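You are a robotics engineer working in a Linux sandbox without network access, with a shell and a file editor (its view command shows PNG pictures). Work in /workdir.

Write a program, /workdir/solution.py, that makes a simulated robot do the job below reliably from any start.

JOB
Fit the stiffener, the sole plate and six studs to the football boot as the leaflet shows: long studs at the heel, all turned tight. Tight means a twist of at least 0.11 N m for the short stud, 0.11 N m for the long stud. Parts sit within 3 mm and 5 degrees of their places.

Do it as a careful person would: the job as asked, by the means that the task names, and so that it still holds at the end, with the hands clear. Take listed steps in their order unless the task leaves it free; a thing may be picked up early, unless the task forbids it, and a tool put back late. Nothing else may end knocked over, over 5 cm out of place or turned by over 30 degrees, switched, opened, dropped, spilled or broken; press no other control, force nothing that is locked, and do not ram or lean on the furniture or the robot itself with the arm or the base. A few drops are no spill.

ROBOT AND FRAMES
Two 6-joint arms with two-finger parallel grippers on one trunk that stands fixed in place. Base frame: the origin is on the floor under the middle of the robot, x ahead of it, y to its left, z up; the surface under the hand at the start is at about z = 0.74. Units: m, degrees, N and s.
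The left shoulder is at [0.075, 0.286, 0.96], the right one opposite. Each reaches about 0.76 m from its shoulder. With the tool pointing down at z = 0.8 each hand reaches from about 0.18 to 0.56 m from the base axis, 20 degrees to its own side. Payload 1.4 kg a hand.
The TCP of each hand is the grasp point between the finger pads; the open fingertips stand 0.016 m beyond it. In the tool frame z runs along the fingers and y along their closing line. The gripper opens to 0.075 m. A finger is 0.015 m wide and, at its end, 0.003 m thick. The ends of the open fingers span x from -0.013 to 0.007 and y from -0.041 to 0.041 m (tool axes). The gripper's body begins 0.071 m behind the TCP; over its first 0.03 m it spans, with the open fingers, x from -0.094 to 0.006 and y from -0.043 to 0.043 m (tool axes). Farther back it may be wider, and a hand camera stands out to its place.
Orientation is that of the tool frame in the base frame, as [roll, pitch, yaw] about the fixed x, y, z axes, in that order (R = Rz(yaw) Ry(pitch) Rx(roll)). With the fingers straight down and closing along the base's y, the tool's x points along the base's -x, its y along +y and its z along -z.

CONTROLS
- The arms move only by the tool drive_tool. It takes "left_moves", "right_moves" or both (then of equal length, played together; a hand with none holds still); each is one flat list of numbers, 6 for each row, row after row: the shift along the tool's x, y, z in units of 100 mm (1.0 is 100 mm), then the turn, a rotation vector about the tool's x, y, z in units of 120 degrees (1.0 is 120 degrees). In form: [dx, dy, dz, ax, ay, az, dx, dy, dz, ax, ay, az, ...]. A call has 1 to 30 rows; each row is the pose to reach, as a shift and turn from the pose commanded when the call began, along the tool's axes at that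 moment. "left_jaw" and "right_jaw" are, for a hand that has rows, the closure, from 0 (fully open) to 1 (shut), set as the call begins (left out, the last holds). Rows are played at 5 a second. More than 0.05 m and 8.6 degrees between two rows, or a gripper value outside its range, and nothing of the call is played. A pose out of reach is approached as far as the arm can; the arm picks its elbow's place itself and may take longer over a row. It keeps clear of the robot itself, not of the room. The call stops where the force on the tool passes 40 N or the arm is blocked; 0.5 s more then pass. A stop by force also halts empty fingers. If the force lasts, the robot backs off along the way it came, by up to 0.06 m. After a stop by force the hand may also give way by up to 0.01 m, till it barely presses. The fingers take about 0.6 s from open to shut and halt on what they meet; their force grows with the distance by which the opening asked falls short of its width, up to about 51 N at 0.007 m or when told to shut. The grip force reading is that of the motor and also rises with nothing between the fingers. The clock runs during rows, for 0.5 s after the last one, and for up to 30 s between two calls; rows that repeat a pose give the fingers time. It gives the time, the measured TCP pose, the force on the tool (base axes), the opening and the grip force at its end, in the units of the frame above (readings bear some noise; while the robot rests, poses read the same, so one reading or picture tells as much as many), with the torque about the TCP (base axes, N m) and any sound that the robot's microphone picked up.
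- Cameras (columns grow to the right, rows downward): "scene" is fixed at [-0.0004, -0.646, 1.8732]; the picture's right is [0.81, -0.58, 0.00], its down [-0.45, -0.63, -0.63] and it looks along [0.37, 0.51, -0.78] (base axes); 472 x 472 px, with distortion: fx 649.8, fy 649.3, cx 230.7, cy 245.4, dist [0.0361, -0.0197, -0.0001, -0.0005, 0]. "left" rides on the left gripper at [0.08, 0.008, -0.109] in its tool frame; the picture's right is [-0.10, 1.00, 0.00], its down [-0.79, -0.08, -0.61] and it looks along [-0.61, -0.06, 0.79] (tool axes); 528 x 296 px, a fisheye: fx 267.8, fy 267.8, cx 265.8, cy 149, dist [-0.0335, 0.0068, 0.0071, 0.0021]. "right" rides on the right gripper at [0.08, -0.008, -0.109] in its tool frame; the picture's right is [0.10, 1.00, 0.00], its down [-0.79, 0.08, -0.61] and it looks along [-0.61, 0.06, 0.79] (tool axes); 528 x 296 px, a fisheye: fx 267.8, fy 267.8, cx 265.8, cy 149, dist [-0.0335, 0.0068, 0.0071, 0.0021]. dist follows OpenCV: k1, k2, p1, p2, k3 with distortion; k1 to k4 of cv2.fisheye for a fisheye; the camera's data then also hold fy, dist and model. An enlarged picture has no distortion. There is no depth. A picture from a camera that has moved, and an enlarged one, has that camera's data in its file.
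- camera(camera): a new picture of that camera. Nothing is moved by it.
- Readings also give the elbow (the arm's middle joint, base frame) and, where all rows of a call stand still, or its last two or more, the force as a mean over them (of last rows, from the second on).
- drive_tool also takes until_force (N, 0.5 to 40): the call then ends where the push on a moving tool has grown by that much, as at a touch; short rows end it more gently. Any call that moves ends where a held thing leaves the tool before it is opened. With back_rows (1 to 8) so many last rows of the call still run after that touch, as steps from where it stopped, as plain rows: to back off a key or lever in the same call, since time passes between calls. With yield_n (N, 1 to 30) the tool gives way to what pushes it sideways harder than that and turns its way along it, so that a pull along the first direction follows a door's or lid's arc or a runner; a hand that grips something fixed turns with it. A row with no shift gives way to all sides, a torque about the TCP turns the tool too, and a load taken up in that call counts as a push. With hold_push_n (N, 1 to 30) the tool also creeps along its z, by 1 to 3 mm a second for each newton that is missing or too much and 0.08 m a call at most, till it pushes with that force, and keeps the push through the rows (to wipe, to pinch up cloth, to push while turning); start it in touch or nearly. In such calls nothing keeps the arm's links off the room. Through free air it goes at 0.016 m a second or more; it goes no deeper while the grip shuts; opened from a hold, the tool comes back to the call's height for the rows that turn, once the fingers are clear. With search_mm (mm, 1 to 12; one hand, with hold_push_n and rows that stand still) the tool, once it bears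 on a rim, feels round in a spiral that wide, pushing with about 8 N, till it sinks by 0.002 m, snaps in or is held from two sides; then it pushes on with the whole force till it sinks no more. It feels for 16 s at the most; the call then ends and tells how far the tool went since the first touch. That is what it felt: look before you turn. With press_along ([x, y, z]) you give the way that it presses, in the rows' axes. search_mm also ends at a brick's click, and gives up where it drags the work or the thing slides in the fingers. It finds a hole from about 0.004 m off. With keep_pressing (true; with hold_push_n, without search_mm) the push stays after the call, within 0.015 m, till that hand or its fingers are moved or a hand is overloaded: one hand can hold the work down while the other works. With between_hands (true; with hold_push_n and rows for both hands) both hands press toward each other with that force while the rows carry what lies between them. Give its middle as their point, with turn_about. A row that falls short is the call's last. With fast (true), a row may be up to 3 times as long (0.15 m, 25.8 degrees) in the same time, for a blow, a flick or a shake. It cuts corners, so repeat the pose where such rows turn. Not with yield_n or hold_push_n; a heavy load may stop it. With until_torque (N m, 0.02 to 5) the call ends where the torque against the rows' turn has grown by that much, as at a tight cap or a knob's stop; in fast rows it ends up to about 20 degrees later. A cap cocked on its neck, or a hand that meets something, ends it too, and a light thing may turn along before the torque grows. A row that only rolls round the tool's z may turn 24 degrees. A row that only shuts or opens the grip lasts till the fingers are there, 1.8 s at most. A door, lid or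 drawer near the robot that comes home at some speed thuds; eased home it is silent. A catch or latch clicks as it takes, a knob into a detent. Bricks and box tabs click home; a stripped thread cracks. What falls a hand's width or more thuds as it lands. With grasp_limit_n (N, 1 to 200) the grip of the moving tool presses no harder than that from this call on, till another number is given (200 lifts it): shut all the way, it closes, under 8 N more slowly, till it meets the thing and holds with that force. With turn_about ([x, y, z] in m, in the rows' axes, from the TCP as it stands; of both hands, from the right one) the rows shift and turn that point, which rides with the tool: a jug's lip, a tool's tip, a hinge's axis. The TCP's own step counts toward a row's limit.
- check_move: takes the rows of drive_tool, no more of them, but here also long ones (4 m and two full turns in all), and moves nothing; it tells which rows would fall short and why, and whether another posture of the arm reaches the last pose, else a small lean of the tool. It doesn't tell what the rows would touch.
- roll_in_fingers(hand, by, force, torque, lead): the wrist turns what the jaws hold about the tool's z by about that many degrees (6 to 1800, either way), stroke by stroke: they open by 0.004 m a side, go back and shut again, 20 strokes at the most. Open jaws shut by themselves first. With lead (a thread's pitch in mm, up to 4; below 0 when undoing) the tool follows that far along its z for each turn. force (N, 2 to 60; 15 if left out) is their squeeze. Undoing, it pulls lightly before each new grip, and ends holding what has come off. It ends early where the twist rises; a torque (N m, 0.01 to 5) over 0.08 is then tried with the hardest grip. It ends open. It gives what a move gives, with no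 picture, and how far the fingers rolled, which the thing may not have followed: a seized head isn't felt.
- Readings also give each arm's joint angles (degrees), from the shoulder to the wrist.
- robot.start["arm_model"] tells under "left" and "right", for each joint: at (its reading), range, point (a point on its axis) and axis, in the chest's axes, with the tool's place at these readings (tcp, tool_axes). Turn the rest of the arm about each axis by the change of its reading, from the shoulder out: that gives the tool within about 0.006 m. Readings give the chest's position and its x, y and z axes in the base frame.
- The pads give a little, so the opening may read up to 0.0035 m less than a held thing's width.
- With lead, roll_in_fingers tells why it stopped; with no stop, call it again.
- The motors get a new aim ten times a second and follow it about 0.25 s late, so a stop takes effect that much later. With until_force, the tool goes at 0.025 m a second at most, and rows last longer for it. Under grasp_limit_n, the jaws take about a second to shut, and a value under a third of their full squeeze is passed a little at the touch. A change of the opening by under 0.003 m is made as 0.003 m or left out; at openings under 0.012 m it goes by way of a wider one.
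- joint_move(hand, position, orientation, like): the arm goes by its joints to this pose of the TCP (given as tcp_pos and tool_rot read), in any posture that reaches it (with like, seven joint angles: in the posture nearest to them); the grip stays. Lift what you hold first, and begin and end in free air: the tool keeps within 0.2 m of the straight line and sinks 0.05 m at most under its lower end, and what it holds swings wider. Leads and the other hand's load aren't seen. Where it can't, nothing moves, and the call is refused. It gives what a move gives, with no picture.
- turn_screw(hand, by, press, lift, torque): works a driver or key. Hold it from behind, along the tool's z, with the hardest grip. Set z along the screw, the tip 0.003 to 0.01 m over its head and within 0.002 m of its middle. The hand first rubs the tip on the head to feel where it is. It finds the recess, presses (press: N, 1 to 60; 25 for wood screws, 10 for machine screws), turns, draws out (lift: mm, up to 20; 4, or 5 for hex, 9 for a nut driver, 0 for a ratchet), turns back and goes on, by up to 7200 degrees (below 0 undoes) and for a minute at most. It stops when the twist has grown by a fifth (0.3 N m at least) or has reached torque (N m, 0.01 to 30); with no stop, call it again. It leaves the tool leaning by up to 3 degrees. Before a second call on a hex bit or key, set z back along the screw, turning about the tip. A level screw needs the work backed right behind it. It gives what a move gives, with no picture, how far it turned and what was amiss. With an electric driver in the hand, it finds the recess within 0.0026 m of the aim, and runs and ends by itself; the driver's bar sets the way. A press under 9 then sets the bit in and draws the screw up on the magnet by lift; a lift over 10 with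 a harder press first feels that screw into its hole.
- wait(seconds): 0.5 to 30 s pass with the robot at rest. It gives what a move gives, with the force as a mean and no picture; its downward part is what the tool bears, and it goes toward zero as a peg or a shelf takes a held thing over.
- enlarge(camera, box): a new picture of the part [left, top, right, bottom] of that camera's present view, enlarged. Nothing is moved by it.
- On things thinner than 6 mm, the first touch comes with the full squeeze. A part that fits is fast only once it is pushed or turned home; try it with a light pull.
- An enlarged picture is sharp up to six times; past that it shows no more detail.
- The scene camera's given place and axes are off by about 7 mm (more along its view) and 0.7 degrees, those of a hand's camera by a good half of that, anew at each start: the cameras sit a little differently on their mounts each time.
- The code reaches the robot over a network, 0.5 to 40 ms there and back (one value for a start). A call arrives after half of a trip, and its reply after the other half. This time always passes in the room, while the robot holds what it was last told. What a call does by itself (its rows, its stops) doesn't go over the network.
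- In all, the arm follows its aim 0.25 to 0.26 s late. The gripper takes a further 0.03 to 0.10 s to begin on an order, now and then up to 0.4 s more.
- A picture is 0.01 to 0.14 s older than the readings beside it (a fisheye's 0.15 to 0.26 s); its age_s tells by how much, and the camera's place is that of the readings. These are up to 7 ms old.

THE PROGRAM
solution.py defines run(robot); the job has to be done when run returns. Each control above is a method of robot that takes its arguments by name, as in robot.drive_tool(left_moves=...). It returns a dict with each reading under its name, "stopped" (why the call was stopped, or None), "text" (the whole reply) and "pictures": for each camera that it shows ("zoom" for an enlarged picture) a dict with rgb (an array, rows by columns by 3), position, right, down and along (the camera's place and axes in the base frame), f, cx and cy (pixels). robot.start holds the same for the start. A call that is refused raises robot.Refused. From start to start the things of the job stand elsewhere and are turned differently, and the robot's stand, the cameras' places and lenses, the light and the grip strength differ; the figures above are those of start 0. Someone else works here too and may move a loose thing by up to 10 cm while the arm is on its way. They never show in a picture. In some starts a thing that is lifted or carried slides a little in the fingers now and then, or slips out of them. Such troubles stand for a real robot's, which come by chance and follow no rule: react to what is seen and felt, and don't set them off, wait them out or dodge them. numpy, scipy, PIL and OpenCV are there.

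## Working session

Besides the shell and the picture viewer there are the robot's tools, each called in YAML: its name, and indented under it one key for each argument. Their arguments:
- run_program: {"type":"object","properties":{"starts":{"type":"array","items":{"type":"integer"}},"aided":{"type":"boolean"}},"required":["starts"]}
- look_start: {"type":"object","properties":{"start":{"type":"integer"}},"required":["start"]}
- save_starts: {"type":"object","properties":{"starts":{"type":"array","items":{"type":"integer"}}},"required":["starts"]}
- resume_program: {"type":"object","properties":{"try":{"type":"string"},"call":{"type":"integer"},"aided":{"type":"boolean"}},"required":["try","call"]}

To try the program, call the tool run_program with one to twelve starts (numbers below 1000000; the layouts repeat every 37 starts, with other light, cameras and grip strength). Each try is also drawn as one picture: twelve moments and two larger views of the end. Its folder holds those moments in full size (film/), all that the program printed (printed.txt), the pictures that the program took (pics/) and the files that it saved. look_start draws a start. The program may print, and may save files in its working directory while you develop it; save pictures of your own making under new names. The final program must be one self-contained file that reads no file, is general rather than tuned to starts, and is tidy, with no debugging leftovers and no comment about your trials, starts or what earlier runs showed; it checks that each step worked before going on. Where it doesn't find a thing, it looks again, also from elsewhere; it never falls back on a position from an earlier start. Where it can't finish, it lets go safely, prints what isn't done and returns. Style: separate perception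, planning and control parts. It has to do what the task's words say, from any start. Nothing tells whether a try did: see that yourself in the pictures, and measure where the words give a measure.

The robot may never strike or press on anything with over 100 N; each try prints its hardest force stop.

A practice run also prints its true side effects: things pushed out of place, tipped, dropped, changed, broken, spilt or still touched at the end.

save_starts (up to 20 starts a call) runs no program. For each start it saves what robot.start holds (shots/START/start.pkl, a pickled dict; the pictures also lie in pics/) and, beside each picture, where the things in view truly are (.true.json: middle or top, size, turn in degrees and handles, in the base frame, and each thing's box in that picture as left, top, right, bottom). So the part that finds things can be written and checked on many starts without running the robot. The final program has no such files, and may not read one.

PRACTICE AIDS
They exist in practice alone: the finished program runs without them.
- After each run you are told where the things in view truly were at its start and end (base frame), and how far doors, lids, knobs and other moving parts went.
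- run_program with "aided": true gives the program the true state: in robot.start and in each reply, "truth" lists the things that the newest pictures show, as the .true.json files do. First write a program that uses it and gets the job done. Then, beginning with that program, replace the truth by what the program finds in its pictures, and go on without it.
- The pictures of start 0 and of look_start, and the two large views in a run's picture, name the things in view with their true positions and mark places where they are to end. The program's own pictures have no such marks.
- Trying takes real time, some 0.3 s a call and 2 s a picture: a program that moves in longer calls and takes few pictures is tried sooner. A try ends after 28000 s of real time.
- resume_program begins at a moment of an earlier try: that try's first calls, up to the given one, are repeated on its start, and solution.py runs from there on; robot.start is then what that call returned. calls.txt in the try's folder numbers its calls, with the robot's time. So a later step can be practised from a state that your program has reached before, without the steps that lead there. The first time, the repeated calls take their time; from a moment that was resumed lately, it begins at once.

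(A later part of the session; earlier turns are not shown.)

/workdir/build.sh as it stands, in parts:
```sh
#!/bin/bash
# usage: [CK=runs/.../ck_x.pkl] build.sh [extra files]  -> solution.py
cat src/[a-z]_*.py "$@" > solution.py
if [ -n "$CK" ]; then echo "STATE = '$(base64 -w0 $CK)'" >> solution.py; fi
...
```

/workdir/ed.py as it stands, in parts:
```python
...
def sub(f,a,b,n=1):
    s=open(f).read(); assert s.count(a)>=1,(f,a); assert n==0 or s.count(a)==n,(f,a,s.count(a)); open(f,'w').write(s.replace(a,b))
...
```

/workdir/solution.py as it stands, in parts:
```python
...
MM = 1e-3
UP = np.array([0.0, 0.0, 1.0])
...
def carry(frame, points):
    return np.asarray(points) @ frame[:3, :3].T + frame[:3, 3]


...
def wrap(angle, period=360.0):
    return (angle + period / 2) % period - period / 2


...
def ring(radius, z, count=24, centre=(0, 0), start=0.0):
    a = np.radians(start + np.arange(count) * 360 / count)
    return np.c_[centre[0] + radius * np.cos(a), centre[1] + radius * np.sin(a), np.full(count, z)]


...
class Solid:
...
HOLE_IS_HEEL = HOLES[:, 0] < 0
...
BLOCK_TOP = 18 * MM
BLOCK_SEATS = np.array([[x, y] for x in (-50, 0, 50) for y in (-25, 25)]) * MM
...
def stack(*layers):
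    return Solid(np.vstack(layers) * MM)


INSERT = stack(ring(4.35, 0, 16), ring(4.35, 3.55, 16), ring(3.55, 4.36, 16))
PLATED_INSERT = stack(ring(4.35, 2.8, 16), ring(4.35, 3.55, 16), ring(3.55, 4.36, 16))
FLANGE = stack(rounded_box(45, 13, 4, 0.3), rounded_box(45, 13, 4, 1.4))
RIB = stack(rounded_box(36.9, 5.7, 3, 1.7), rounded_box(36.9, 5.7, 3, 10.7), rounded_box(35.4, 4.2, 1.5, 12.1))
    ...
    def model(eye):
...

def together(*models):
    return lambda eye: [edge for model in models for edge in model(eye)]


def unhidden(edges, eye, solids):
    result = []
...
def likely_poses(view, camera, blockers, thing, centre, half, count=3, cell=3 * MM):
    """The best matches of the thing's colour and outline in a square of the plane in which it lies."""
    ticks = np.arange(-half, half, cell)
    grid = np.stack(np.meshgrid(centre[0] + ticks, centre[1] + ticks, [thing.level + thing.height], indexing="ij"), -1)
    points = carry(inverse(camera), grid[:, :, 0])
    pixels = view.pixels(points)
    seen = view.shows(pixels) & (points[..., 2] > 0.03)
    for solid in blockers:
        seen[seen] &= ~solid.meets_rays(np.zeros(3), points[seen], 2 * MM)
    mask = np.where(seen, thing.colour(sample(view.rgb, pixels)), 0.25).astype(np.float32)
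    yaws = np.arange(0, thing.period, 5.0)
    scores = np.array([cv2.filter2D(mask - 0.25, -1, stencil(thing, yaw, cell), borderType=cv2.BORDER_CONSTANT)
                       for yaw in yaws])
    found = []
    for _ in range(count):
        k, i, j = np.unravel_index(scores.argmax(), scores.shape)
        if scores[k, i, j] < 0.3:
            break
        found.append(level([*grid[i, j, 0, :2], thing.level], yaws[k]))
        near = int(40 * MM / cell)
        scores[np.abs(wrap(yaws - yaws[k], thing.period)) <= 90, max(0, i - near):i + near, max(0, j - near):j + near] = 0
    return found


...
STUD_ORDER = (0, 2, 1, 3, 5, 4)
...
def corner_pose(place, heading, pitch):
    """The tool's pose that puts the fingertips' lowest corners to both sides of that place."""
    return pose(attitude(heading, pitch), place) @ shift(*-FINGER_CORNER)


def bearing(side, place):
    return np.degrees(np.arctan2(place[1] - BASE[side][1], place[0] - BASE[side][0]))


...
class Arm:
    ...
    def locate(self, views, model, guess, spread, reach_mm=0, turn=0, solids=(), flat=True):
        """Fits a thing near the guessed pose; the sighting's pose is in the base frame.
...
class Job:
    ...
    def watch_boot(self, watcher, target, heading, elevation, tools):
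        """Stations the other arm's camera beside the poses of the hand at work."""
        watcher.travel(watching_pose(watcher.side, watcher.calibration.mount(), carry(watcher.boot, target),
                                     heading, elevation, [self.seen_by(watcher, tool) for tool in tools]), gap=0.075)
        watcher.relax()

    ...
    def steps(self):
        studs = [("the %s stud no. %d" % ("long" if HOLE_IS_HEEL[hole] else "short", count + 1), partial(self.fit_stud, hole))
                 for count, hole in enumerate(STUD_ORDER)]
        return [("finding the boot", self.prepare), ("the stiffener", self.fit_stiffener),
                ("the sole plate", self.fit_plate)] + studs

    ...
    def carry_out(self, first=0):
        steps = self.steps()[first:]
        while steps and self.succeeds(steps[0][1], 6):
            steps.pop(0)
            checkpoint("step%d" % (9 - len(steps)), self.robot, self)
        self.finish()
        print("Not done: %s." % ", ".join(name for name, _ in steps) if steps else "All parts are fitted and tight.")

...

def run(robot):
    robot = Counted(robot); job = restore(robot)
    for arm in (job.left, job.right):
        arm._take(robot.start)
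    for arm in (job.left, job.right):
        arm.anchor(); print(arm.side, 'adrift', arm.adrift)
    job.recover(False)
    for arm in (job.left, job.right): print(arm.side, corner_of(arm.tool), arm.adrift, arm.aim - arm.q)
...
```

```bash
cd /workdir && sed -n 291,560p src/f_job.py
```

```text
        arm = self.left
        for _ in range(4):
            if self.load:
                break
            part = self.find(arm, PLATE)
            grasp = lug_grasp(arm.side, part, arm.boot)
            if grasp:
                self.take(arm, PLATE, part, grasp)
            else:
                grasp, target = plate_shift(arm.side, part, arm.boot)
                self.take(arm, PLATE, part, grasp)
                self.put_down(arm, target)
        if not self.load:
            raise Trouble("the sole plate stays out of reach")
        self.lay(PLATE, np.eye(4), 14 * MM, 55, 0.4)

    # ---- the studs

    def survey_block(self):
        arm = self.right
        for _ in range(2):
            self.block = self.find(arm, STUD_BLOCK)
            self.stock = stock_in(arm.close_ups(STUD_BLOCK, self.block)[0], inverse(arm.camera) @ self.block)
            log("stock", self.stock)
            if len(self.stock) + len(self.fitted) == len(HOLES):
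                break

    def sight_stud_in_block(self, seat, reach_mm, turn):
        thing, stud = STUD_BLOCK._replace(model=stocked_block_model(self.stock)), shift(*BLOCK_SEATS[seat], BLOCK_TOP)
        self.block = self.sight(self.right, thing, self.block, LYING, reach_mm, turn,
                                details=[(self.block @ stud)[:3, 3]]).pose
        return self.block @ stud

    def take_stud(self, hole):
        """Takes the nearest stud of the right kind from the block."""
        arm, heel = self.right, HOLE_IS_HEEL[hole]
        if self.block is None:
            self.survey_block()
        places = {seat: carry(self.block, [*BLOCK_SEATS[seat], BLOCK_TOP]) for seat in self.stock if self.stock[seat] == heel}
        if not places:
            raise Trouble("no %s stud is left in the block" % ("long" if heel else "short"))
        seat = min(places, key=lambda seat: norm(places[seat] - BASE[arm.side]))
        arm.travel(stud_hover(arm.side, places[seat], arm.boot), gap=0.034)
        stud = self.sight_stud_in_block(seat, 14, 4)
        views = [arm.close_up([carry(stud, [0, 0, 6 * MM])], 14 * MM)]
        close = arm.locate(views, stud_model(heel, hexagon=False), stud, (1, 1, 1, 0.2, 0.2, 0.01)).pose
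        turn = pose(rot_z(hexagon_turn(views, inverse(arm.camera) @ close, heel, arm.blockers())))
        note(arm, views, "hex", stud_model(heel), Sighting(close @ turn, 0, 0, 0))
        pitch, heading, setting = stud_transfer(arm.side, stud @ turn, arm.boot @ stud_seat(hole), arm.boot)
        log("transfer", seat, pitch, heading, setting, "hex", yaw_of(turn))
        goal = corner_pose(carry(stud, [0, 0, STUD_GRIP_Z]), heading, pitch)
        arm.move(shift(z=0.03) @ goal, shift(z=0.012) @ goal, backed_off(arm.side, goal, 0.006), pace=0.4)
        for _ in range(5):
            stud = self.sight_stud_in_block(seat, 3, 1)
            goal = corner_pose(carry(stud, [0, 0, STUD_GRIP_Z]), heading, pitch)
            log("approach", offset(level(corner_of(goal), heading), level(corner_of(arm.tool), heading_of(arm.tool))), pitch_of(arm.tool))
            if not arm.correction(goal, FINGER_CORNER, 1.1, 0.8, 3).any():
                break
            arm.settle(goal, within=0.8, height=0.6, degrees=3, tries=6)
        arm.grip(0.0, 200, rows=6)
        log("gap", arm.gap)
        if abs(arm.gap - STUD_FLATS + 0.5 * MM) > 0.9 * MM:
            arm.withdraw(0.034, 0.03)
            raise Trouble("the fingers didn't get a stud by its flats")
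        tool = arm.tool
        aside = (corner_of(tool) - stud[:3, 3]) @ tool[:3, 1]
        stud = level(stud[:3, 3] + aside * tool[:3, 1], heading_of(tool))
        self.load = Load("stud", inverse(tool) @ stud, tool, setting)
        del self.stock[seat]
        arm.move(*[shift(z=height) @ tool for height in (0.01, 0.02, 0.04)], pace=0.3)

    def sight_stud(self, arm, hole, guess, spread=(1, 1, 1, 1.5, 1.5, 4), in_hand=False):
        """Where a stud is on the boot, as this camera sees it beside the plate's washers, and where the boot is."""
        heel = HOLE_IS_HEEL[hole]
        places = np.vstack([at_height(HOLES[HOLE_IS_HEEL == heel], PLATE_TOP), guess[:3, 3] + 6 * MM * UP])
        views = [arm.close_up(carry(arm.boot, places), 17 * MM)]
        hidden = self.other_hand(arm) + studs_at([(arm.boot @ stud_seat(k), HOLE_IS_HEEL[k]) for k in self.fitted])
        plate = arm.seek(views, plate_model, arm.boot, (2, 2, 2, 0.4, 0.4, 0.4), 4,
                         hidden + studs_at([(arm.boot @ guess, heel)]))
        expected = (arm.boot if in_hand else plate.pose) @ guess
        stud = arm.seek(views, stud_model(heel, thread=True), expected, spread, 3, hidden)
        note(arm, views, "stud", together(stud_model(heel), placed(plate_model, inverse(stud.pose) @ plate.pose)), stud)
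        log("      plate %.2f %d" % (plate.support, plate.count), offset(arm.boot, plate.pose), offset(stud_seat(hole), inverse(plate.pose) @ stud.pose))
        return relative(stud, plate, arm.camera[:3, 3], 0.03), plate.pose

    def sight_held_stud(self, hole):
        """Where the stud in the right hand is on the boot, as both cameras see it."""
        arm, held = self.right, self.load.held
        own, boot = self.sight_stud(arm, hole, inverse(arm.boot) @ arm.tool @ held, in_hand=True)
        where = fused([own, self.sight_stud(self.left, hole, own.pose)[0]])
        slid = inverse(arm.tool @ held) @ boot @ where
        log("held", offset(stud_seat(hole), where), "slid", offset(np.eye(4), slid))
        if norm(slid[:3, 3]) > 5 * MM or tilt_of(slid) > 8:
            self.load = self.load._replace(held=held @ slid)
            raise Trouble("a stud has slid in the fingers")
        return where

    def aim_stud(self, hole):
        """Brings the held stud's tip over the hole; gives its height above the insert."""
        arm, tip = self.right, np.array([0, 0, -THREAD_LENGTH])
        point = carry(self.load.held, tip)
        for _ in range(7):
            miss = np.r_[HOLES[hole], INSERT_TOP] - carry(self.sight_held_stud(hole), tip)
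            goal = backed_off(arm.side, shift(*(arm.boot[:3, :3] @ miss)) @ arm.tool, 0.007)
            if not arm.correction(goal, point, 0.5, 5, 3).any():
                break
            arm.settle(goal, point, 0.3, 4, 3, tries=5)
        return -miss[2]

    def try_thread(self):
        """Tries the held stud with a light pull, and lets it go if its thread holds it."""
        arm = self.right
        seat = (arm.boot @ stud_seat(STUD_ORDER[len(self.fitted)]))[:3, 3]
        arm.relax()
        before = (arm.tool @ self.load.held)[:3, 3]
        arm.lower(-0.01)
        rise = (arm.tool @ self.load.held)[2, 3] - before[2]
        log("pulled", rise * 1e3, (before - seat) * 1e3)
        if rise > 0.003 or norm(before - seat) > 0.01:
            return False
        self.load, self.started = None, Started(heading_of(arm.tool) - yaw_of(arm.boot), STARTED_HEIGHT)
        arm.withdraw(0.03, 0.025)
        return True

    def start_stud(self, hole):
        """Sets the held stud into its insert and presses and turns it till the thread takes."""
        arm, held, seat = self.right, self.load.held, stud_seat(hole)
        upright = level((arm.boot @ seat)[:3, 3], self.load.heading) @ inverse(held)
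        arm.travel(backed_off(arm.side, upright, 0.035), pace=0.6)
        for _ in range(4):
            arm.move(backed_off(arm.side, shift(z=0.005) @ upright, 0.007), pace=0.3)
            arm.lower(self.aim_stud(hole) + 0.003)
            arm.press(4)
            log("pressed", "model", offset(seat, inverse(arm.boot) @ arm.tool @ held))
            arm.swing(arm.tool, (arm.tool @ held)[:3, 3], 0, -FIRST_TURN, 4)
            if self.try_thread():
                return
        raise Trouble("a stud doesn't take in its thread")

    def follow_stud(self, arm, hole):
        """Mends the reckoned height of the started stud by sight; gives its seat as this arm finds it."""
        seat, (heading, height) = stud_seat(hole), self.started
        stud, boot = self.sight_stud(arm, hole, seat @ level(height * UP, heading), (0.3, 0.3, 1, 0.3, 0.3, 4))
        log("standing", offset(seat, stud.pose), height * 1e3)
        height += np.clip((inverse(seat) @ stud.pose)[2, 3] - height, -MM, MM)
        self.started = Started(heading, float(np.clip(height, 0, STARTED_HEIGHT)))
        return (boot @ seat)[:3, 3]

    def screw_home(self, arm, hole):
        """Runs the started stud in, stroke by stroke, and turns it tight."""
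        seat = (arm.boot @ stud_seat(hole))[:3, 3]
        pitch, low = stroke_plan(arm.side, seat)
        heading = low + 10 + (self.started.heading + yaw_of(arm.boot) - low - 10) % STROKE
        above = backed_off(arm.side, corner_pose(seat, heading, pitch), 0.028)
        if norm(corner_of(arm.tool) - corner_of(above)) > 0.02:
            arm.travel(above, gap=0.03)
        else:
            arm.move(above, pace=0.5, gap=0.03)
        seat = self.follow_stud(arm, hole)
        goal = corner_pose(seat + (self.started.height + TURNING_GRIP_Z) * UP, heading, pitch)
        arm.move(backed_off(arm.side, goal, 0.003), pace=0.3)
        arm.settle(goal, within=1.5, height=1.2, degrees=3, tries=5)
        wrench = Wrench(arm, pitch, low, heading)
        for stroke in range(45):
            if stroke % 7 == 1:
                seat = self.follow_stud(arm, hole)
            height = self.started.height
            place = seat + (height + TURNING_GRIP_Z) * UP
            tight = wrench.stroke(place, wary=height < 1.5 * MM)
            self.started = Started(heading_of(arm.tool) - yaw_of(arm.boot),
                                   max(0.0, height - STROKE / 360 * THREAD_PITCH))
            if tight:
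                arm.withdraw(0.03, 0.025)
                self.follow_stud(arm, hole)
                if self.started.height > 1.5 * MM:
                    raise Trouble("a stud is tight before it is down")
                return
            wrench.go_back(place)
        raise Trouble("a stud doesn't get tight")

    def fit_stud(self, hole):
        """The right hand starts a stud as the left one watches; the nearer hand screws it home, the other away."""
        seat = stud_seat(hole)
        if self.started is None:
            if not self.load:
                self.take_stud(hole)
            place = (self.right.boot @ seat)[:3, 3]
            self.watch_boot(self.left, seat[:3, 3], -60, 27, [
                corner_pose(place + z * UP, bearing("right", place) + swing, 40) for swing in (-35, 0, 35) for z in (0, 0.05)])
            checkpoint("held%d" % hole, self.robot, self)
            self.start_stud(hole)
            checkpoint("started%d" % hole, self.robot, self)
        arm = self.left if HOLE_IS_HEEL[hole] else self.right
        self.park(arm.partner)
        self.screw_home(arm, hole)
        self.fitted.append(hole)
        self.started = None

    # ---- the whole

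    def prepare(self):
        self.park(self.right)
        for arm in (self.left, self.right):
            if len(arm.calibration.records) < 5:
                self.calibrate(arm)

    def steps(self):
        studs = [("the %s stud no. %d" % ("long" if HOLE_IS_HEEL[hole] else "short", count + 1), partial(self.fit_stud, hole))
                 for count, hole in enumerate(STUD_ORDER)]
        return [("finding the boot", self.prepare), ("the stiffener", self.fit_stiffener),
                ("the sole plate", self.fit_plate)] + studs

    def recover(self, afresh):
        """Brings both hands clear after a trouble. A held part stays in its hand, unless it is to be taken afresh."""
        self.block = None
        carrier = self.right if self.load and self.load.name == "stud" else self.left
        if self.load:
            carrier.grip(0.0)
            if not carrier.holds:
                self.let_go(carrier)
            elif carrier is self.right:
                self.try_thread()
        for arm in (self.left, self.right):
            if not (self.load and arm is carrier):
                arm.grip(min(0.075, arm.gap + 0.018))
        self.park_both()
        if afresh and carrier is self.left:
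            self.put_back()

    def put_back(self):
        """Lays what is still held where it was taken."""
        for arm in (self.left, self.right):
            if self.load and arm.holds:
                self.put_down(arm, self.load.origin)

    def finish(self):
        for step in (self.put_back, self.park_both):
            self.succeeds(step, 1)

    def succeeds(self, step, tries):
        for attempt in range(tries):
            try:
                if attempt:
                    self.recover(afresh=attempt % 2 == 0)
                step()
                return True
            except (Trouble, self.robot.Refused, np.linalg.LinAlgError) as trouble:
                print("Trouble: %s." % trouble)
                snapshot(self)
        return False

    def carry_out(self, first=0):
        steps = self.steps()[first:]
        while steps and self.succeeds(steps[0][1], 6):
            steps.pop(0)
            checkpoint("step%d" % (9 - len(steps)), self.robot, self)
        self.finish()
        print("Not done: %s." % ", ".join(name for name, _ in steps) if steps else "All parts are fitted and tight.")
```

```bash
cd /workdir && cp -r src src_046 && awk 'length > 120 {print FILENAME":"FNR": "length": "$0}' src/*.py; grep -n 'log(\|note(\|state(\|checkpoint(\|snapshot(\|offset(' src/*.py | grep -v '^[^:]*:[0-9]*: *\(log\|note\|state\|checkpoint\|snapshot\)(' ; cat ed.py
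```

```text
src/c_perception.py:412: 122:         scores[np.abs(wrap(yaws - yaws[k], thing.period)) <= 90, max(0, i - near):i + near, max(0, j - near):j + near] = 0
src/e_control.py:326: 126:             sightings.append(self.locate(views, model, guess, np.multiply(spread, width), reach_mm * width, 0, solids, False))
src/f_job.py:134: 146:         log("calibration", arm.calibration.values, "misfit", np.sqrt(np.mean(arm.calibration._misfit(arm.calibration.values)[34:] ** 2)), arm.lag)
src/f_job.py:329: 126:         places = {seat: carry(self.block, [*BLOCK_SEATS[seat], BLOCK_TOP]) for seat in self.stock if self.stock[seat] == heel}
src/f_job.py:346: 138:             log("approach", offset(level(corner_of(goal), heading), level(corner_of(arm.tool), heading_of(arm.tool))), pitch_of(arm.tool))
src/f_job.py:373: 153:         log("      plate %.2f %d" % (plate.support, plate.count), offset(arm.boot, plate.pose), offset(stud_seat(hole), inverse(plate.pose) @ stud.pose))
src/f_job.py:479: 127:                 corner_pose(place + z * UP, bearing("right", place) + swing, 40) for swing in (-35, 0, 35) for z in (0, 0.05)])
src/f_job.py:498: 126:         studs = [("the %s stud no. %d" % ("long" if HOLE_IS_HEEL[hole] else "short", count + 1), partial(self.fit_stud, hole))
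src/c_perception.py:9:def _log(rgb, channel):
src/c_perception.py:10:    return 60 * np.log(rgb[..., channel] + 20)
src/c_perception.py:14:    return _log(rgb, 1)
src/c_perception.py:18:    return _log(rgb, 0)
src/c_perception.py:22:    return -0.75 * (_log(rgb, 0) + _log(rgb, 1))
src/c_perception.py:26:    return _log(rgb, 0) - _log(rgb, 1)
src/c_perception.py:30:    return 1.5 * (_log(rgb, 0) - _log(rgb, 1))
src/c_perception.py:34:    return 2 * (_log(rgb, 1) - _log(rgb, 2))
src/c_perception.py:38:    return 1.5 * (_log(rgb, 2) - _log(rgb, 1)) + 0.5 * (rgb[..., 2] - rgb[..., 1])
src/c_perception.py:42:    return _log(rgb, 2)
src/c_perception.py:46:    return _log(rgb, 0) - _log(rgb, 2)
src/c_perception.py:58:    return _above(_log(rgb, 2) - _log(rgb, 1), 21, 8) * _above(-shade_wood(rgb), 35, 16) * _above(rgb[..., 2], 70, 30)
P,D,C,J,S='src/c_perception.py','src/d_planning.py','src/e_control.py','src/f_job.py','src/b_shapes.py'
def sub(f,a,b,n=1):
    s=open(f).read(); assert s.count(a)>=1,(f,a); assert n==0 or s.count(a)==n,(f,a,s.count(a)); open(f,'w').write(s.replace(a,b))
def between(f,a,b,new):
    s=open(f).read(); i=s.index(a); k=s.index(b,i); open(f,'w').write(s[:i]+new+s[k:])
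```

```bash
cd /workdir && python - <<'EOF'
from ed import *
sub(P, """        near = int(40 * MM / cell)
        scores[np.abs(wrap(yaws - yaws[k], thing.period)) <= 90, max(0, i - near):i + near, max(0, j - near):j + near] = 0
""", """        alike, near = np.abs(wrap(yaws - yaws[k], thing.period)) <= 90, int(40 * MM / cell)
        scores[alike, max(0, i - near):i + near, max(0, j - near):j + near] = 0
""")
sub(C, """            sightings.append(self.locate(views, model, guess, np.multiply(spread, width), reach_mm * width, 0, solids, False))
""", """            sightings.append(self.locate(views, model, guess, np.multiply(spread, width), reach_mm * width,
                                         solids=solids, flat=False))
""")
sub(J, """        places = {seat: carry(self.block, [*BLOCK_SEATS[seat], BLOCK_TOP]) for seat in self.stock if self.stock[seat] == heel}
""", """        places = {seat: carry(self.block, [*BLOCK_SEATS[seat], BLOCK_TOP])
                  for seat in self.stock if self.stock[seat] == heel}
""")
sub(J, """            self.watch_boot(self.left, seat[:3, 3], -60, 27, [
                corner_pose(place + z * UP, bearing("right", place) + swing, 40) for swing in (-35, 0, 35) for z in (0, 0.05)])
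""", """            at_work = [corner_pose(place + z * UP, bearing("right", place) + swing, 40)
                       for swing in (-35, 0, 35) for z in (0, 0.05)]
            self.watch_boot(self.left, seat[:3, 3], -60, 27, at_work)
""")
sub(J, """        studs = [("the %s stud no. %d" % ("long" if HOLE_IS_HEEL[hole] else "short", count + 1), partial(self.fit_stud, hole))
                 for count, hole in enumerate(STUD_ORDER)]
""", """        studs = [("stud %d (%s)" % (number, "long" if HOLE_IS_HEEL[hole] else "short"), partial(self.fit_stud, hole))
                 for number, hole in enumerate(STUD_ORDER, 1)]
""")
EOF
cat > mkfinal.py <<'EOF'
import re, glob, ast, sys
parts = [open(f).read().strip('\n') for f in sorted(glob.glob('src/[a-z]_*.py'))]
s = '\n\n\n'.join(parts) + '\n'
s = re.sub(r'(?m)^ *(log|note|state|checkpoint|snapshot)\(.*\n', '', s)
a = "    def carry_out(self, first=0):\n        steps = self.steps()[first:]\n"
assert a in s
s = s.replace(a, "    def carry_out(self):\n        steps = self.steps()\n")
s += "\n\ndef run(robot):\n    Job(robot).carry_out()\n"
tree = ast.parse(s)
open('solution.py', 'w').write(s)
# checks: undefined names, unused definitions, unused locals, long lines
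import builtins
top = set()
for n in tree.body:
    if isinstance(n, (ast.FunctionDef, ast.ClassDef)): top.add(n.name)
    elif isinstance(n, (ast.Import, ast.ImportFrom)): top |= {(x.asname or x.name) for x in n.names}
    elif isinstance(n, ast.Assign):
        for t in n.targets: top |= {x.id for x in ast.walk(t) if isinstance(x, ast.Name)}
loads = {x.id for x in ast.walk(tree) if isinstance(x, ast.Name) and isinstance(x.ctx, ast.Load)}
stores = {x.id for x in ast.walk(tree) if isinstance(x, ast.Name) and isinstance(x.ctx, ast.Store)} | {x.arg for x in ast.walk(tree) if isinstance(x, ast.arg)} | {x.name for x in ast.walk(tree) if isinstance(x, (ast.FunctionDef, ast.ExceptHandler)) and x.name}
attrs = {x.attr for x in ast.walk(tree) if isinstance(x, ast.Attribute) and isinstance(x.ctx, ast.Load)}
print('undefined', loads - top - stores - set(dir(builtins)))
print('unused top', top - loads - {'run'})
for c in tree.body:
    if isinstance(c, ast.ClassDef):
        print('unused in', c.name, [m.name for m in c.body if isinstance(m, ast.FunctionDef) and m.name not in attrs and not m.name.startswith('__')])
print('unused attrs', {x.attr for x in ast.walk(tree) if isinstance(x, ast.Attribute) and isinstance(x.ctx, ast.Store)} - attrs)
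for f in ast.walk(tree):
    if isinstance(f, ast.FunctionDef):
        st = {x.id for x in ast.walk(f) if isinstance(x, ast.Name) and isinstance(x.ctx, ast.Store)} | {x.arg for x in f.args.args}
        ld = {x.id for x in ast.walk(f) if isinstance(x, ast.Name) and isinstance(x.ctx, ast.Load)}
        if st - ld - {'_', 'self'}: print('unused local', f.name, st - ld - {'_', 'self'})
print('long', [i + 1 for i, l in enumerate(s.split('\n')) if len(l) > 120], 'lines', s.count('\n'))
EOF
python mkfinal.py; grep -h "^Trouble" runs/03[1-9]_*/log.txt runs/04*/log.txt | sort | uniq -c | sort -rn; grep -l -i "slip\|left the tool\|leaves" runs/*/printed.txt runs/*/calls.txt runs/*/log.txt 2>/dev/null | head -20; ls runs/044_start117
```

```text
undefined set()
unused top {'together', 'PLATED_INSERT'}
unused in Solid []
unused in View []
unused in Trouble []
unused in Calibration []
unused in Stopped []
unused in Arm []
unused in Wrench []
unused in Job []
unused attrs set()
long [] lines 1970
     26 Trouble: the stud block is not where it was.
     15 Trouble: the left arm was stopped (out of reach).
      7 Trouble: the stiffener is not to be seen over the boot.
      7 Trouble: the right arm was stopped (out of reach).
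      6 Trouble: the left camera doesn't see the sole plate where it should be.
      6 Trouble: a stud has slid in the fingers.
      5 Trouble: the stiffener is not where it was.
      4 Trouble: the fingers missed the stiffener.
      3 Trouble: the stiffener stays out of reach.
      2 Trouble: the stiffener has left its seat.
      2 Trouble: the sole plate is not where it was.
      2 Trouble: the right camera doesn't see its fingers.
      2 Trouble: the left camera doesn't see the stiffener where it should be.
      2 Trouble: a stud doesn't take in its thread.
      1 Trouble: the stiffener lies out of reach.
      1 Trouble: the sole plate has slid far in the fingers.
      1 Trouble: the right arm was stopped (stopped in row 7 (right hand): the force on the tool passed its limit at 40 N (the readings are from after the stop); the commanded pose is now the measured one).
      1 Trouble: the right arm was stopped (stopped in row 6 (right hand): the force on the tool passed its limit at 40 N (the readings are from after the stop); the commanded pose is now the measured one).
      1 Trouble: the right arm was stopped (stopped in row 2 (right hand): the force on the tool passed its limit at 40 N (the readings are from after the stop); the commanded pose is now the measured one).
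      1 Trouble: the left arm was stopped (stopped in row 9 (left hand): the force on the tool passed its limit at 40 N (the readings are from after the stop); the commanded pose is now the measured one).
      1 Trouble: the left arm was stopped (stopped in row 7 (left hand): the held thing left the tool; the commanded pose is now the measured one).
      1 Trouble: the left arm was stopped (stopped in row 6 (left hand): the force on the tool passed its limit at 43 N (the readings are from after the stop); the commanded pose is now the measured one).
      1 Trouble: the left arm was stopped (stopped in row 18 (left hand): the force on the tool passed its limit at 40 N (the readings are from after the stop); the commanded pose is now the measured one).
      1 Trouble: no short stud is left in the block.
runs/027_start1/printed.txt
runs/031_start0/printed.txt
runs/037_start25/printed.txt
runs/037_start25/log.txt
calls.txt
ck_held0.pkl
ck_held1.pkl
ck_held2.pkl
ck_held3.pkl
ck_held4.pkl
ck_held5.pkl
ck_started0.pkl
ck_started1.pkl
ck_started2.pkl
ck_started3.pkl
ck_started4.pkl
ck_started5.pkl
ck_step1.pkl
ck_step2.pkl
ck_step3.pkl
ck_step4.pkl
ck_step5.pkl
ck_step6.pkl
ck_step7.pkl
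ck_step8.pkl
ck_step9.pkl
film.png
log.txt
moves.pkl
notes.pkl
o001_spot_boot.jpg
o002_spot_boot.jpg
o003_calibrate.jpg
o004_calibrate.jpg
o005_calibrate.jpg
o006_calibrate.jpg
o007_calibrate.jpg
o008_calibrate.jpg
o009_calibrate.jpg
o010_calibrate.jpg
o011_calibrate.jpg
o012_calibrate.jpg
o013_calibrate.jpg
o014_calibrate.jpg
o015_calibrate.jpg
o016_calibrate.jpg
o017_calibrate.jpg
o018_calibrate.jpg
o019_calibrate.jpg
o020_calibrate.jpg
o021_calibrate.jpg
o022_calibrate.jpg
o023_spot_boot.jpg
o024_spot_boot.jpg
o025_calibrate.jpg
o026_calibrate.jpg
o027_calibrate.jpg
o028_calibrate.jpg
o029_calibrate.jpg
o030_calibrate.jpg
o031_calibrate.jpg
o032_calibrate.jpg
o033_calibrate.jpg
o034_calibrate.jpg
o035_calibrate.jpg
o036_calibrate.jpg
o037_calibrate.jpg
o038_calibrate.jpg
o039_calibrate.jpg
o040_calibrate.jpg
o041_calibrate.jpg
o042_calibrate.jpg
o043_calibrate.jpg
o044_calibrate.jpg
o045_spot_stiffener.jpg
o046_stiffener.jpg
o047_stiffener.jpg
o048_stiffener.jpg
o049_stiffener.jpg
o050_boot.jpg
o051_boot.jpg
o052_stiffener.jpg
o053_stiffener.jpg
o054_stiffener.jpg
o055_boot.jpg
o056_boot.jpg
o057_stiffener.jpg
o058_stiffener.jpg
o059_boot.jpg
o060_boot.jpg
o061_stiffener.jpg
o062_stiffener.jpg
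o063_boot.jpg
o064_boot.jpg
o065_stiffener.jpg
o066_stiffener.jpg
o067_boot.jpg
o068_boot.jpg
o069_spot_sole_plate.jpg
o070_spot_sole_plate.jpg
o071_sole_plate.jpg
o072_sole_plate.jpg
o073_sole_plate.jpg
o074_sole_plate.jpg
o075_sole_plate.jpg
o076_sole_plate.jpg
o077_boot.jpg
o078_boot.jpg
o079_sole_plate.jpg
o080_sole_plate.jpg
o081_sole_plate.jpg
o082_sole_plate.jpg
o083_sole_plate.jpg
o084_sole_plate.jpg
o085_sole_plate.jpg
o086_sole_plate.jpg
o087_sole_plate.jpg
o088_sole_plate.jpg
o089_sole_plate.jpg
o090_sole_plate.jpg
o091_sole_plate.jpg
o092_sole_plate.jpg
o093_sole_plate.jpg
o094_sole_plate.jpg
o095_sole_plate.jpg
o096_sole_plate.jpg
o097_spot_stud_block.jpg
o098_spot_stud_block.jpg
o099_stud_block.jpg
o100_stud_block.jpg
o101_hex.jpg
o102_stud_block.jpg
o103_stud_block.jpg
o104_stud_block.jpg
o105_stud_block.jpg
o106_stud.jpg
o107_stud.jpg
o108_stud.jpg
o109_stud.jpg
o110_stud.jpg
o111_stud.jpg
o112_stud.jpg
o113_stud.jpg
o114_stud.jpg
o115_stud.jpg
o116_stud_block.jpg
o117_stud_block.jpg
o118_hex.jpg
o119_stud_block.jpg
o120_stud_block.jpg
o121_stud_block.jpg
o122_stud_block.jpg
o123_stud.jpg
o124_stud.jpg
o125_stud.jpg
o126_stud.jpg
o127_stud.jpg
o128_stud.jpg
o129_stud.jpg
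o130_stud.jpg
o131_stud.jpg
o132_stud.jpg
o133_stud.jpg
o134_stud.jpg
o135_stud_block.jpg
o136_stud_block.jpg
o137_hex.jpg
o138_stud_block.jpg
o139_stud_block.jpg
o140_stud_block.jpg
o141_stud_block.jpg
o142_stud_block.jpg
o143_stud_block.jpg
o144_stud.jpg
o145_stud.jpg
o146_stud.jpg
o147_stud.jpg
o148_stud.jpg
o149_stud.jpg
o150_stud.jpg
o151_stud.jpg
o152_stud.jpg
o153_stud.jpg
o154_stud_block.jpg
o155_stud_block.jpg
o156_hex.jpg
o157_stud_block.jpg
o158_stud_block.jpg
o159_stud_block.jpg
o160_stud_block.jpg
o161_stud.jpg
o162_stud.jpg
o163_stud.jpg
o164_stud.jpg
o165_stud.jpg
o166_stud.jpg
o167_stud.jpg
o168_stud.jpg
o169_stud.jpg
o170_stud.jpg
o171_stud.jpg
o172_stud.jpg
o173_stud_block.jpg
o174_stud_block.jpg
o175_hex.jpg
o176_stud_block.jpg
o177_stud_block.jpg
o178_stud_block.jpg
o179_stud_block.jpg
o180_stud.jpg
o181_stud.jpg
o182_stud.jpg
o183_stud.jpg
o184_stud.jpg
o185_stud.jpg
o186_stud.jpg
o187_stud.jpg
o188_stud.jpg
o189_stud.jpg
o190_stud_block.jpg
o191_stud_block.jpg
o192_hex.jpg
o193_stud_block.jpg
o194_stud_block.jpg
o195_stud_block.jpg
o196_stud_block.jpg
o197_stud.jpg
o198_stud.jpg
o199_stud.jpg
o200_stud.jpg
o201_stud.jpg
o202_stud.jpg
o203_stud.jpg
o204_stud.jpg
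o205_stud.jpg
o206_stud.jpg
printed.txt
solution.py
```

```bash
cd /workdir && python - <<'EOF'
from ed import *
sub(P, '''def together(*models):
    return lambda eye: [edge for model in models for edge in model(eye)]


''', '')
sub(S, '''PLATED_INSERT = stack(ring(4.35, 2.8, 16), ring(4.35, 3.55, 16), ring(3.55, 4.36, 16))
''', '')
open('dbg.py','a').write('''def together(*models):
    return lambda eye: [edge for model in models for edge in model(eye)]
''')
EOF
python mkfinal.py; cp solution.py final_047.py; grep -n "print\|open(\|pickle\|import" solution.py; tail -30 solution.py; df -h /workdir | tail -1
```

```text
undefined set()
unused top set()
unused in Solid []
unused in View []
unused in Trouble []
unused in Calibration []
unused in Stopped []
unused in Arm []
unused in Wrench []
unused in Job []
unused attrs set()
long [] lines 1965
6:from collections import namedtuple
7:from functools import partial
8:from itertools import product
10:import cv2
11:import numpy as np
12:from scipy.ndimage import gaussian_filter1d
13:from scipy.optimize import least_squares
14:from scipy.spatial import ConvexHull
15:from scipy.spatial.transform import Rotation
1953:                print("Trouble: %s." % trouble)
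1961:        print("Not done: %s." % ", ".join(name for name, _ in steps) if steps else "All parts are fitted and tight.")
        """Lays what is still held where it was taken."""
        for arm in (self.left, self.right):
            if self.load and arm.holds:
                self.put_down(arm, self.load.origin)

    def finish(self):
        for step in (self.put_back, self.park_both):
            self.succeeds(step, 1)

    def succeeds(self, step, tries):
        for attempt in range(tries):
            try:
                if attempt:
                    self.recover(afresh=attempt % 2 == 0)
                step()
                return True
            except (Trouble, self.robot.Refused, np.linalg.LinAlgError) as trouble:
                print("Trouble: %s." % trouble)
        return False

    def carry_out(self):
        steps = self.steps()
        while steps and self.succeeds(steps[0][1], 6):
            steps.pop(0)
        self.finish()
        print("Not done: %s." % ", ".join(name for name, _ in steps) if steps else "All parts are fitted and tight.")


def run(robot):
    Job(robot).carry_out()
/dev/vda        252G  3.6G   78G   5% /
```

run_program:
  starts: [200,201,202,203,204,205,206,207,208,209,210,211]

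```text
start 200: the program ran to its end; ended at 2436 s after 991 calls; force stops 0; side effects: none; picture: runs/047_start200/film.png
truly, at the start (base frame, m): stiffener middle [0.63, 0.25, 0.746], turned -114.0 degrees; sole plate middle [0.397, 0.293, 0.746], turned -64.0 degrees; short stud middle [0.371, -0.135, 0.763], turned -69.0 degrees; short stud middle [0.406, -0.229, 0.763], turned -69.0 degrees; short stud middle [0.418, -0.118, 0.763], turned -69.0 degrees; short stud middle [0.435, -0.165, 0.763], turned -69.0 degrees; long stud middle [0.388, -0.182, 0.765], turned -69.0 degrees; long stud middle [0.453, -0.211, 0.765], turned -69.0 degrees; stud block middle [0.412, -0.173, 0.749], turned -69.0 degrees
truly, at the end (base frame, m): stiffener middle [0.53, 0.032, 0.869], turned 90.0 degrees; sole plate middle [0.53, -0.001, 0.871], turned -90.0 degrees; short stud middle [0.558, -0.034, 0.875], turned 23.0 degrees; short stud middle [0.557, -0.088, 0.875], turned 91.0 degrees; short stud middle [0.502, -0.034, 0.875], turned 81.0 degrees; short stud middle [0.51, -0.088, 0.875], turned 74.0 degrees; long stud middle [0.549, 0.1, 0.877], turned 87.0 degrees; long stud middle [0.511, 0.1, 0.877], turned 93.0 degrees; stud block middle [0.411, -0.174, 0.749], turned -69.0 degrees
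All parts are fitted and tight.

start 201: the program ran to its end; ended at 2315 s after 932 calls; force stops 0; side effects: none; picture: runs/047_start201/film.png
truly, at the start (base frame, m): stiffener middle [0.671, 0.322, 0.746], turned -74.0 degrees; sole plate middle [0.375, 0.257, 0.746], turned -79.0 degrees; short stud middle [0.335, -0.134, 0.763], turned -56.0 degrees; short stud middle [0.391, -0.217, 0.763], turned -56.0 degrees; short stud middle [0.376, -0.106, 0.763], turned -56.0 degrees; short stud middle [0.404, -0.147, 0.763], turned -56.0 degrees; long stud middle [0.363, -0.175, 0.765], turned -56.0 degrees; long stud middle [0.432, -0.189, 0.765], turned -56.0 degrees; stud block middle [0.384, -0.161, 0.749], turned -56.0 degrees
truly, at the end (base frame, m): stiffener middle [0.531, 0.032, 0.869], turned -90.0 degrees; sole plate middle [0.531, -0.001, 0.871], turned -90.0 degrees; short stud middle [0.557, -0.088, 0.875], turned 29.0 degrees; short stud middle [0.558, -0.034, 0.875], turned 78.0 degrees; short stud middle [0.51, -0.088, 0.875], turned 73.0 degrees; short stud middle [0.502, -0.034, 0.875], turned 80.0 degrees; long stud middle [0.549, 0.1, 0.877], turned 147.0 degrees; long stud middle [0.511, 0.1, 0.877], turned 86.0 degrees; stud block middle [0.383, -0.161, 0.749], turned -56.0 degrees
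All parts are fitted and tight.

start 202: the program ran to its end; ended at 2371 s after 937 calls; force stops 0; side effects: none; picture: runs/047_start202/film.png
truly, at the start (base frame, m): stiffener middle [0.7, 0.251, 0.746], turned -114.0 degrees; sole plate middle [0.478, 0.3, 0.746], turned -102.0 degrees; short stud middle [0.484, -0.209, 0.763], turned -90.0 degrees; short stud middle [0.485, -0.309, 0.763], turned -90.0 degrees; short stud middle [0.534, -0.208, 0.763], turned -90.0 degrees; short stud middle [0.535, -0.258, 0.763], turned -90.0 degrees; long stud middle [0.485, -0.259, 0.765], turned -90.0 degrees; long stud middle [0.535, -0.308, 0.765], turned -90.0 degrees; stud block middle [0.51, -0.258, 0.749], turned -90.0 degrees
truly, at the end (base frame, m): stiffener middle [0.53, 0.032, 0.869], turned 90.0 degrees; sole plate middle [0.531, -0.001, 0.871], turned -90.0 degrees; short stud middle [0.558, -0.034, 0.875], turned 22.0 degrees; short stud middle [0.557, -0.088, 0.875], turned 90.0 degrees; short stud middle [0.502, -0.034, 0.875], turned 22.0 degrees; short stud middle [0.51, -0.088, 0.875], turned 73.0 degrees; long stud middle [0.549, 0.1, 0.877], turned 87.0 degrees; long stud middle [0.511, 0.1, 0.877], turned 88.0 degrees; stud block middle [0.509, -0.258, 0.749], turned -89.0 degrees
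All parts are fitted and tight.

start 203: the program ran to its end; ended at 2399 s after 969 calls; force stops 0; side effects: none; picture: runs/047_start203/film.png
truly, at the start (base frame, m): stiffener middle [0.6, 0.3, 0.746], turned -96.0 degrees; sole plate middle [0.462, 0.28, 0.746], turned -115.0 degrees; short stud middle [0.43, -0.282, 0.763], turned -56.0 degrees; short stud middle [0.485, -0.365, 0.763], turned -56.0 degrees; short stud middle [0.471, -0.254, 0.763], turned -56.0 degrees; short stud middle [0.499, -0.296, 0.763], turned -56.0 degrees; long stud middle [0.457, -0.323, 0.765], turned -56.0 degrees; long stud middle [0.527, -0.337, 0.765], turned -56.0 degrees; stud block middle [0.478, -0.309, 0.749], turned -56.0 degrees
truly, at the end (base frame, m): stiffener middle [0.53, 0.032, 0.869], turned 90.0 degrees; sole plate middle [0.53, 0.0, 0.871], turned -90.0 degrees; short stud middle [0.557, -0.088, 0.875], turned 134.0 degrees; short stud middle [0.51, -0.088, 0.875], turned 135.0 degrees; short stud middle [0.558, -0.034, 0.875], turned 146.0 degrees; short stud middle [0.502, -0.034, 0.875], turned 140.0 degrees; long stud middle [0.549, 0.1, 0.877], turned 145.0 degrees; long stud middle [0.511, 0.1, 0.877], turned 152.0 degrees; stud block middle [0.477, -0.309, 0.749], turned -56.0 degrees
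All parts are fitted and tight.

start 204: the program ran to its end; ended at 2324 s after 913 calls; force stops 0; side effects: none; picture: runs/047_start204/film.png
truly, at the start (base frame, m): stiffener middle [0.597, 0.203, 0.746], turned -78.0 degrees; sole plate middle [0.426, 0.332, 0.746], turned -109.0 degrees; short stud middle [0.371, -0.141, 0.763], turned -76.0 degrees; short stud middle [0.396, -0.237, 0.763], turned -76.0 degrees; short stud middle [0.42, -0.128, 0.763], turned -76.0 degrees; short stud middle [0.432, -0.177, 0.763], turned -76.0 degrees; long stud middle [0.384, -0.189, 0.765], turned -76.0 degrees; long stud middle [0.444, -0.225, 0.765], turned -76.0 degrees; stud block middle [0.408, -0.183, 0.749], turned -76.0 degrees
truly, at the end (base frame, m): stiffener middle [0.53, 0.032, 0.869], turned -90.0 degrees; sole plate middle [0.53, -0.001, 0.871], turned -90.0 degrees; short stud middle [0.558, -0.034, 0.875], turned 18.0 degrees; short stud middle [0.557, -0.088, 0.875], turned 88.0 degrees; short stud middle [0.502, -0.034, 0.875], turned 77.0 degrees; short stud middle [0.51, -0.088, 0.875], turned 79.0 degrees; long stud middle [0.549, 0.1, 0.877], turned 85.0 degrees; long stud middle [0.511, 0.1, 0.877], turned 89.0 degrees; stud block middle [0.407, -0.183, 0.749], turned -76.0 degrees
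All parts are fitted and tight.

start 205: the program ran to its end; ended at 1883 s after 841 calls; force stops 0; side effects: none; picture: runs/047_start205/film.png
truly, at the start (base frame, m): stiffener middle [0.597, 0.186, 0.746], turned -106.0 degrees; sole plate middle [0.452, 0.31, 0.746], turned -68.0 degrees; short stud middle [0.421, -0.276, 0.763], turned -60.0 degrees; short stud middle [0.471, -0.362, 0.763], turned -60.0 degrees; short stud middle [0.464, -0.25, 0.763], turned -60.0 degrees; short stud middle [0.489, -0.294, 0.763], turned -60.0 degrees; long stud middle [0.446, -0.319, 0.765], turned -60.0 degrees; long stud middle [0.515, -0.337, 0.765], turned -60.0 degrees; stud block middle [0.468, -0.306, 0.749], turned -60.0 degrees
truly, at the end (base frame, m): stiffener middle [0.53, 0.032, 0.869], turned -90.0 degrees; sole plate middle [0.53, 0.0, 0.871], turned -90.0 degrees; short stud middle [0.557, -0.088, 0.875], turned 149.0 degrees; short stud middle [0.51, -0.088, 0.875], turned 136.0 degrees; short stud middle [0.558, -0.034, 0.875], turned 143.0 degrees; short stud middle [0.502, -0.034, 0.875], turned 140.0 degrees; long stud middle [0.453, -0.318, 0.77], turned -60.0 degrees; long stud middle [0.514, -0.337, 0.765], turned -60.0 degrees; stud block middle [0.467, -0.306, 0.749], turned -60.0 degrees
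Trouble: a stud has slid in the fingers.
Trouble: a stud has slid in the fingers.
Trouble: a stud has slid in the fingers.
Trouble: a stud has slid in the fingers.
Trouble: a stud has slid in the fingers.
Trouble: a stud has slid in the fingers.
Not done: stud 5 (long), stud 6 (long).

start 206: the program ran to its end; ended at 2340 s after 942 calls; force stops 0; side effects: none; picture: runs/047_start206/film.png
truly, at the start (base frame, m): stiffener middle [0.563, 0.313, 0.746], turned -108.0 degrees; sole plate middle [0.432, 0.203, 0.746], turned -103.0 degrees; short stud middle [0.368, -0.184, 0.763], turned -63.0 degrees; short stud middle [0.414, -0.273, 0.763], turned -63.0 degrees; short stud middle [0.413, -0.161, 0.763], turned -63.0 degrees; short stud middle [0.436, -0.206, 0.763], turned -63.0 degrees; long stud middle [0.391, -0.229, 0.765], turned -63.0 degrees; long stud middle [0.459, -0.25, 0.765], turned -63.0 degrees; stud block middle [0.413, -0.217, 0.749], turned -63.0 degrees
truly, at the end (base frame, m): stiffener middle [0.53, 0.031, 0.869], turned 90.0 degrees; sole plate middle [0.53, -0.001, 0.871], turned -90.0 degrees; short stud middle [0.557, -0.088, 0.875], turned 86.0 degrees; short stud middle [0.558, -0.034, 0.875], turned 143.0 degrees; short stud middle [0.51, -0.088, 0.875], turned 76.0 degrees; short stud middle [0.502, -0.034, 0.875], turned 83.0 degrees; long stud middle [0.549, 0.1, 0.877], turned 86.0 degrees; long stud middle [0.511, 0.1, 0.877], turned 92.0 degrees; stud block middle [0.413, -0.217, 0.749], turned -63.0 degrees
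All parts are fitted and tight.

start 207: the program ran to its end; ended at 2387 s after 943 calls; force stops 0; side effects: none; picture: runs/047_start207/film.png
truly, at the start (base frame, m): stiffener middle [0.648, 0.287, 0.746], turned -105.0 degrees; sole plate middle [0.492, 0.318, 0.746], turned -80.0 degrees; short stud middle [0.409, -0.267, 0.763], turned -60.0 degrees; short stud middle [0.459, -0.354, 0.763], turned -60.0 degrees; short stud middle [0.452, -0.242, 0.763], turned -60.0 degrees; short stud middle [0.477, -0.285, 0.763], turned -60.0 degrees; long stud middle [0.434, -0.31, 0.765], turned -60.0 degrees; long stud middle [0.503, -0.328, 0.765], turned -60.0 degrees; stud block middle [0.456, -0.298, 0.749], turned -60.0 degrees
truly, at the end (base frame, m): stiffener middle [0.53, 0.032, 0.869], turned 90.0 degrees; sole plate middle [0.53, 0.0, 0.871], turned -90.0 degrees; short stud middle [0.557, -0.088, 0.875], turned 77.0 degrees; short stud middle [0.51, -0.088, 0.875], turned 135.0 degrees; short stud middle [0.558, -0.034, 0.875], turned 83.0 degrees; short stud middle [0.502, -0.034, 0.875], turned 138.0 degrees; long stud middle [0.549, 0.1, 0.877], turned 146.0 degrees; long stud middle [0.511, 0.1, 0.877], turned 145.0 degrees; stud block middle [0.456, -0.298, 0.749], turned -60.0 degrees
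Trouble: the left camera doesn't see the sole plate where it should be.
All parts are fitted and tight.

start 208: the program ran to its end; ended at 2252 s after 900 calls; force stops 0; side effects: none; picture: runs/047_start208/film.png
truly, at the start (base frame, m): stiffener middle [0.642, 0.217, 0.746], turned -72.0 degrees; sole plate middle [0.424, 0.234, 0.746], turned -114.0 degrees; short stud middle [0.489, -0.255, 0.763], turned -81.0 degrees; short stud middle [0.504, -0.354, 0.763], turned -81.0 degrees; short stud middle [0.538, -0.248, 0.763], turned -81.0 degrees; short stud middle [0.546, -0.297, 0.763], turned -81.0 degrees; long stud middle [0.496, -0.305, 0.765], turned -81.0 degrees; long stud middle [0.553, -0.347, 0.765], turned -81.0 degrees
truly, at the end (base frame, m): stiffener middle [0.53, 0.031, 0.869], turned -90.0 degrees; sole plate middle [0.53, -0.001, 0.871], turned -90.0 degrees; short stud middle [0.557, -0.088, 0.875], turned 85.0 degrees; short stud middle [0.558, -0.034, 0.875], turned 80.0 degrees; short stud middle [0.51, -0.088, 0.875], turned 77.0 degrees; short stud middle [0.502, -0.034, 0.875], turned 80.0 degrees; long stud middle [0.549, 0.1, 0.877], turned 86.0 degrees; long stud middle [0.511, 0.1, 0.877], turned 88.0 degrees; stud block middle [0.521, -0.301, 0.749], turned -81.0 degrees
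All parts are fitted and tight.

start 209: the program ran to its end; ended at 2346 s after 906 calls; force stops 0; side effects: none; picture: runs/047_start209/film.png
truly, at the start (base frame, m): stiffener middle [0.699, 0.304, 0.746], turned -117.0 degrees; sole plate middle [0.458, 0.272, 0.746], turned -103.0 degrees; short stud middle [0.439, -0.26, 0.763], turned -58.0 degrees; short stud middle [0.492, -0.345, 0.763], turned -58.0 degrees; short stud middle [0.481, -0.234, 0.763], turned -58.0 degrees; short stud middle [0.508, -0.276, 0.763], turned -58.0 degrees; long stud middle [0.465, -0.303, 0.765], turned -58.0 degrees; long stud middle [0.534, -0.318, 0.765], turned -58.0 degrees; stud block middle [0.487, -0.289, 0.749], turned -58.0 degrees
truly, at the end (base frame, m): stiffener middle [0.53, 0.032, 0.869], turned 90.0 degrees; sole plate middle [0.53, 0.0, 0.871], turned -90.0 degrees; short stud middle [0.557, -0.088, 0.875], turned 149.0 degrees; short stud middle [0.51, -0.088, 0.875], turned 134.0 degrees; short stud middle [0.558, -0.034, 0.875], turned 76.0 degrees; short stud middle [0.502, -0.034, 0.875], turned 134.0 degrees; long stud middle [0.549, 0.1, 0.877], turned 147.0 degrees; long stud middle [0.511, 0.1, 0.877], turned 146.0 degrees; stud block middle [0.486, -0.29, 0.749], turned -58.0 degrees
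All parts are fitted and tight.

start 210: the program ran to its end; ended at 2274 s after 861 calls; force stops 0; side effects: none; picture: runs/047_start210/film.png
truly, at the start (base frame, m): stiffener middle [0.736, 0.27, 0.746], turned -101.0 degrees; sole plate middle [0.506, 0.331, 0.746], turned -89.0 degrees; short stud middle [0.509, -0.222, 0.763], turned -70.0 degrees; short stud middle [0.544, -0.316, 0.763], turned -70.0 degrees; short stud middle [0.556, -0.205, 0.763], turned -70.0 degrees; short stud middle [0.573, -0.252, 0.763], turned -70.0 degrees; long stud middle [0.526, -0.269, 0.765], turned -70.0 degrees; long stud middle [0.591, -0.299, 0.765], turned -70.0 degrees
truly, at the end (base frame, m): stiffener middle [0.53, 0.032, 0.869], turned 90.0 degrees; sole plate middle [0.53, -0.001, 0.871], turned -90.0 degrees; short stud middle [0.557, -0.088, 0.875], turned 91.0 degrees; short stud middle [0.558, -0.034, 0.875], turned 84.0 degrees; short stud middle [0.51, -0.088, 0.875], turned 19.0 degrees; short stud middle [0.502, -0.034, 0.875], turned 82.0 degrees; long stud middle [0.549, 0.1, 0.877], turned 85.0 degrees; long stud middle [0.511, 0.1, 0.877], turned 93.0 degrees; stud block middle [0.549, -0.261, 0.749], turned -70.0 degrees
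All parts are fitted and tight.

start 211: the program ran to its end; ended at 2483 s after 985 calls; force stops 0; side effects: none; picture: runs/047_start211/film.png
truly, at the start (base frame, m): stiffener middle [0.555, 0.275, 0.746], turned -109.0 degrees; sole plate middle [0.425, 0.299, 0.746], turned -105.0 degrees; short stud middle [0.422, -0.23, 0.763], turned -123.0 degrees; short stud middle [0.367, -0.314, 0.763], turned -123.0 degrees; short stud middle [0.464, -0.258, 0.763], turned -123.0 degrees; short stud middle [0.436, -0.3, 0.763], turned -123.0 degrees; long stud middle [0.394, -0.272, 0.765], turned -123.0 degrees; long stud middle [0.409, -0.341, 0.765], turned -123.0 degrees; stud block middle [0.415, -0.286, 0.749], turned -123.0 degrees
truly, at the end (base frame, m): stiffener middle [0.53, 0.032, 0.869], turned 90.0 degrees; sole plate middle [0.531, -0.001, 0.871], turned -90.0 degrees; short stud middle [0.558, -0.034, 0.875], turned 17.0 degrees; short stud middle [0.557, -0.088, 0.875], turned 86.0 degrees; short stud middle [0.502, -0.034, 0.875], turned 26.0 degrees; short stud middle [0.51, -0.088, 0.875], turned 13.0 degrees; long stud middle [0.549, 0.1, 0.877], turned 89.0 degrees; long stud middle [0.511, 0.1, 0.877], turned 92.0 degrees; stud block middle [0.415, -0.286, 0.749], turned -123.0 degrees
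All parts are fitted and tight.
```

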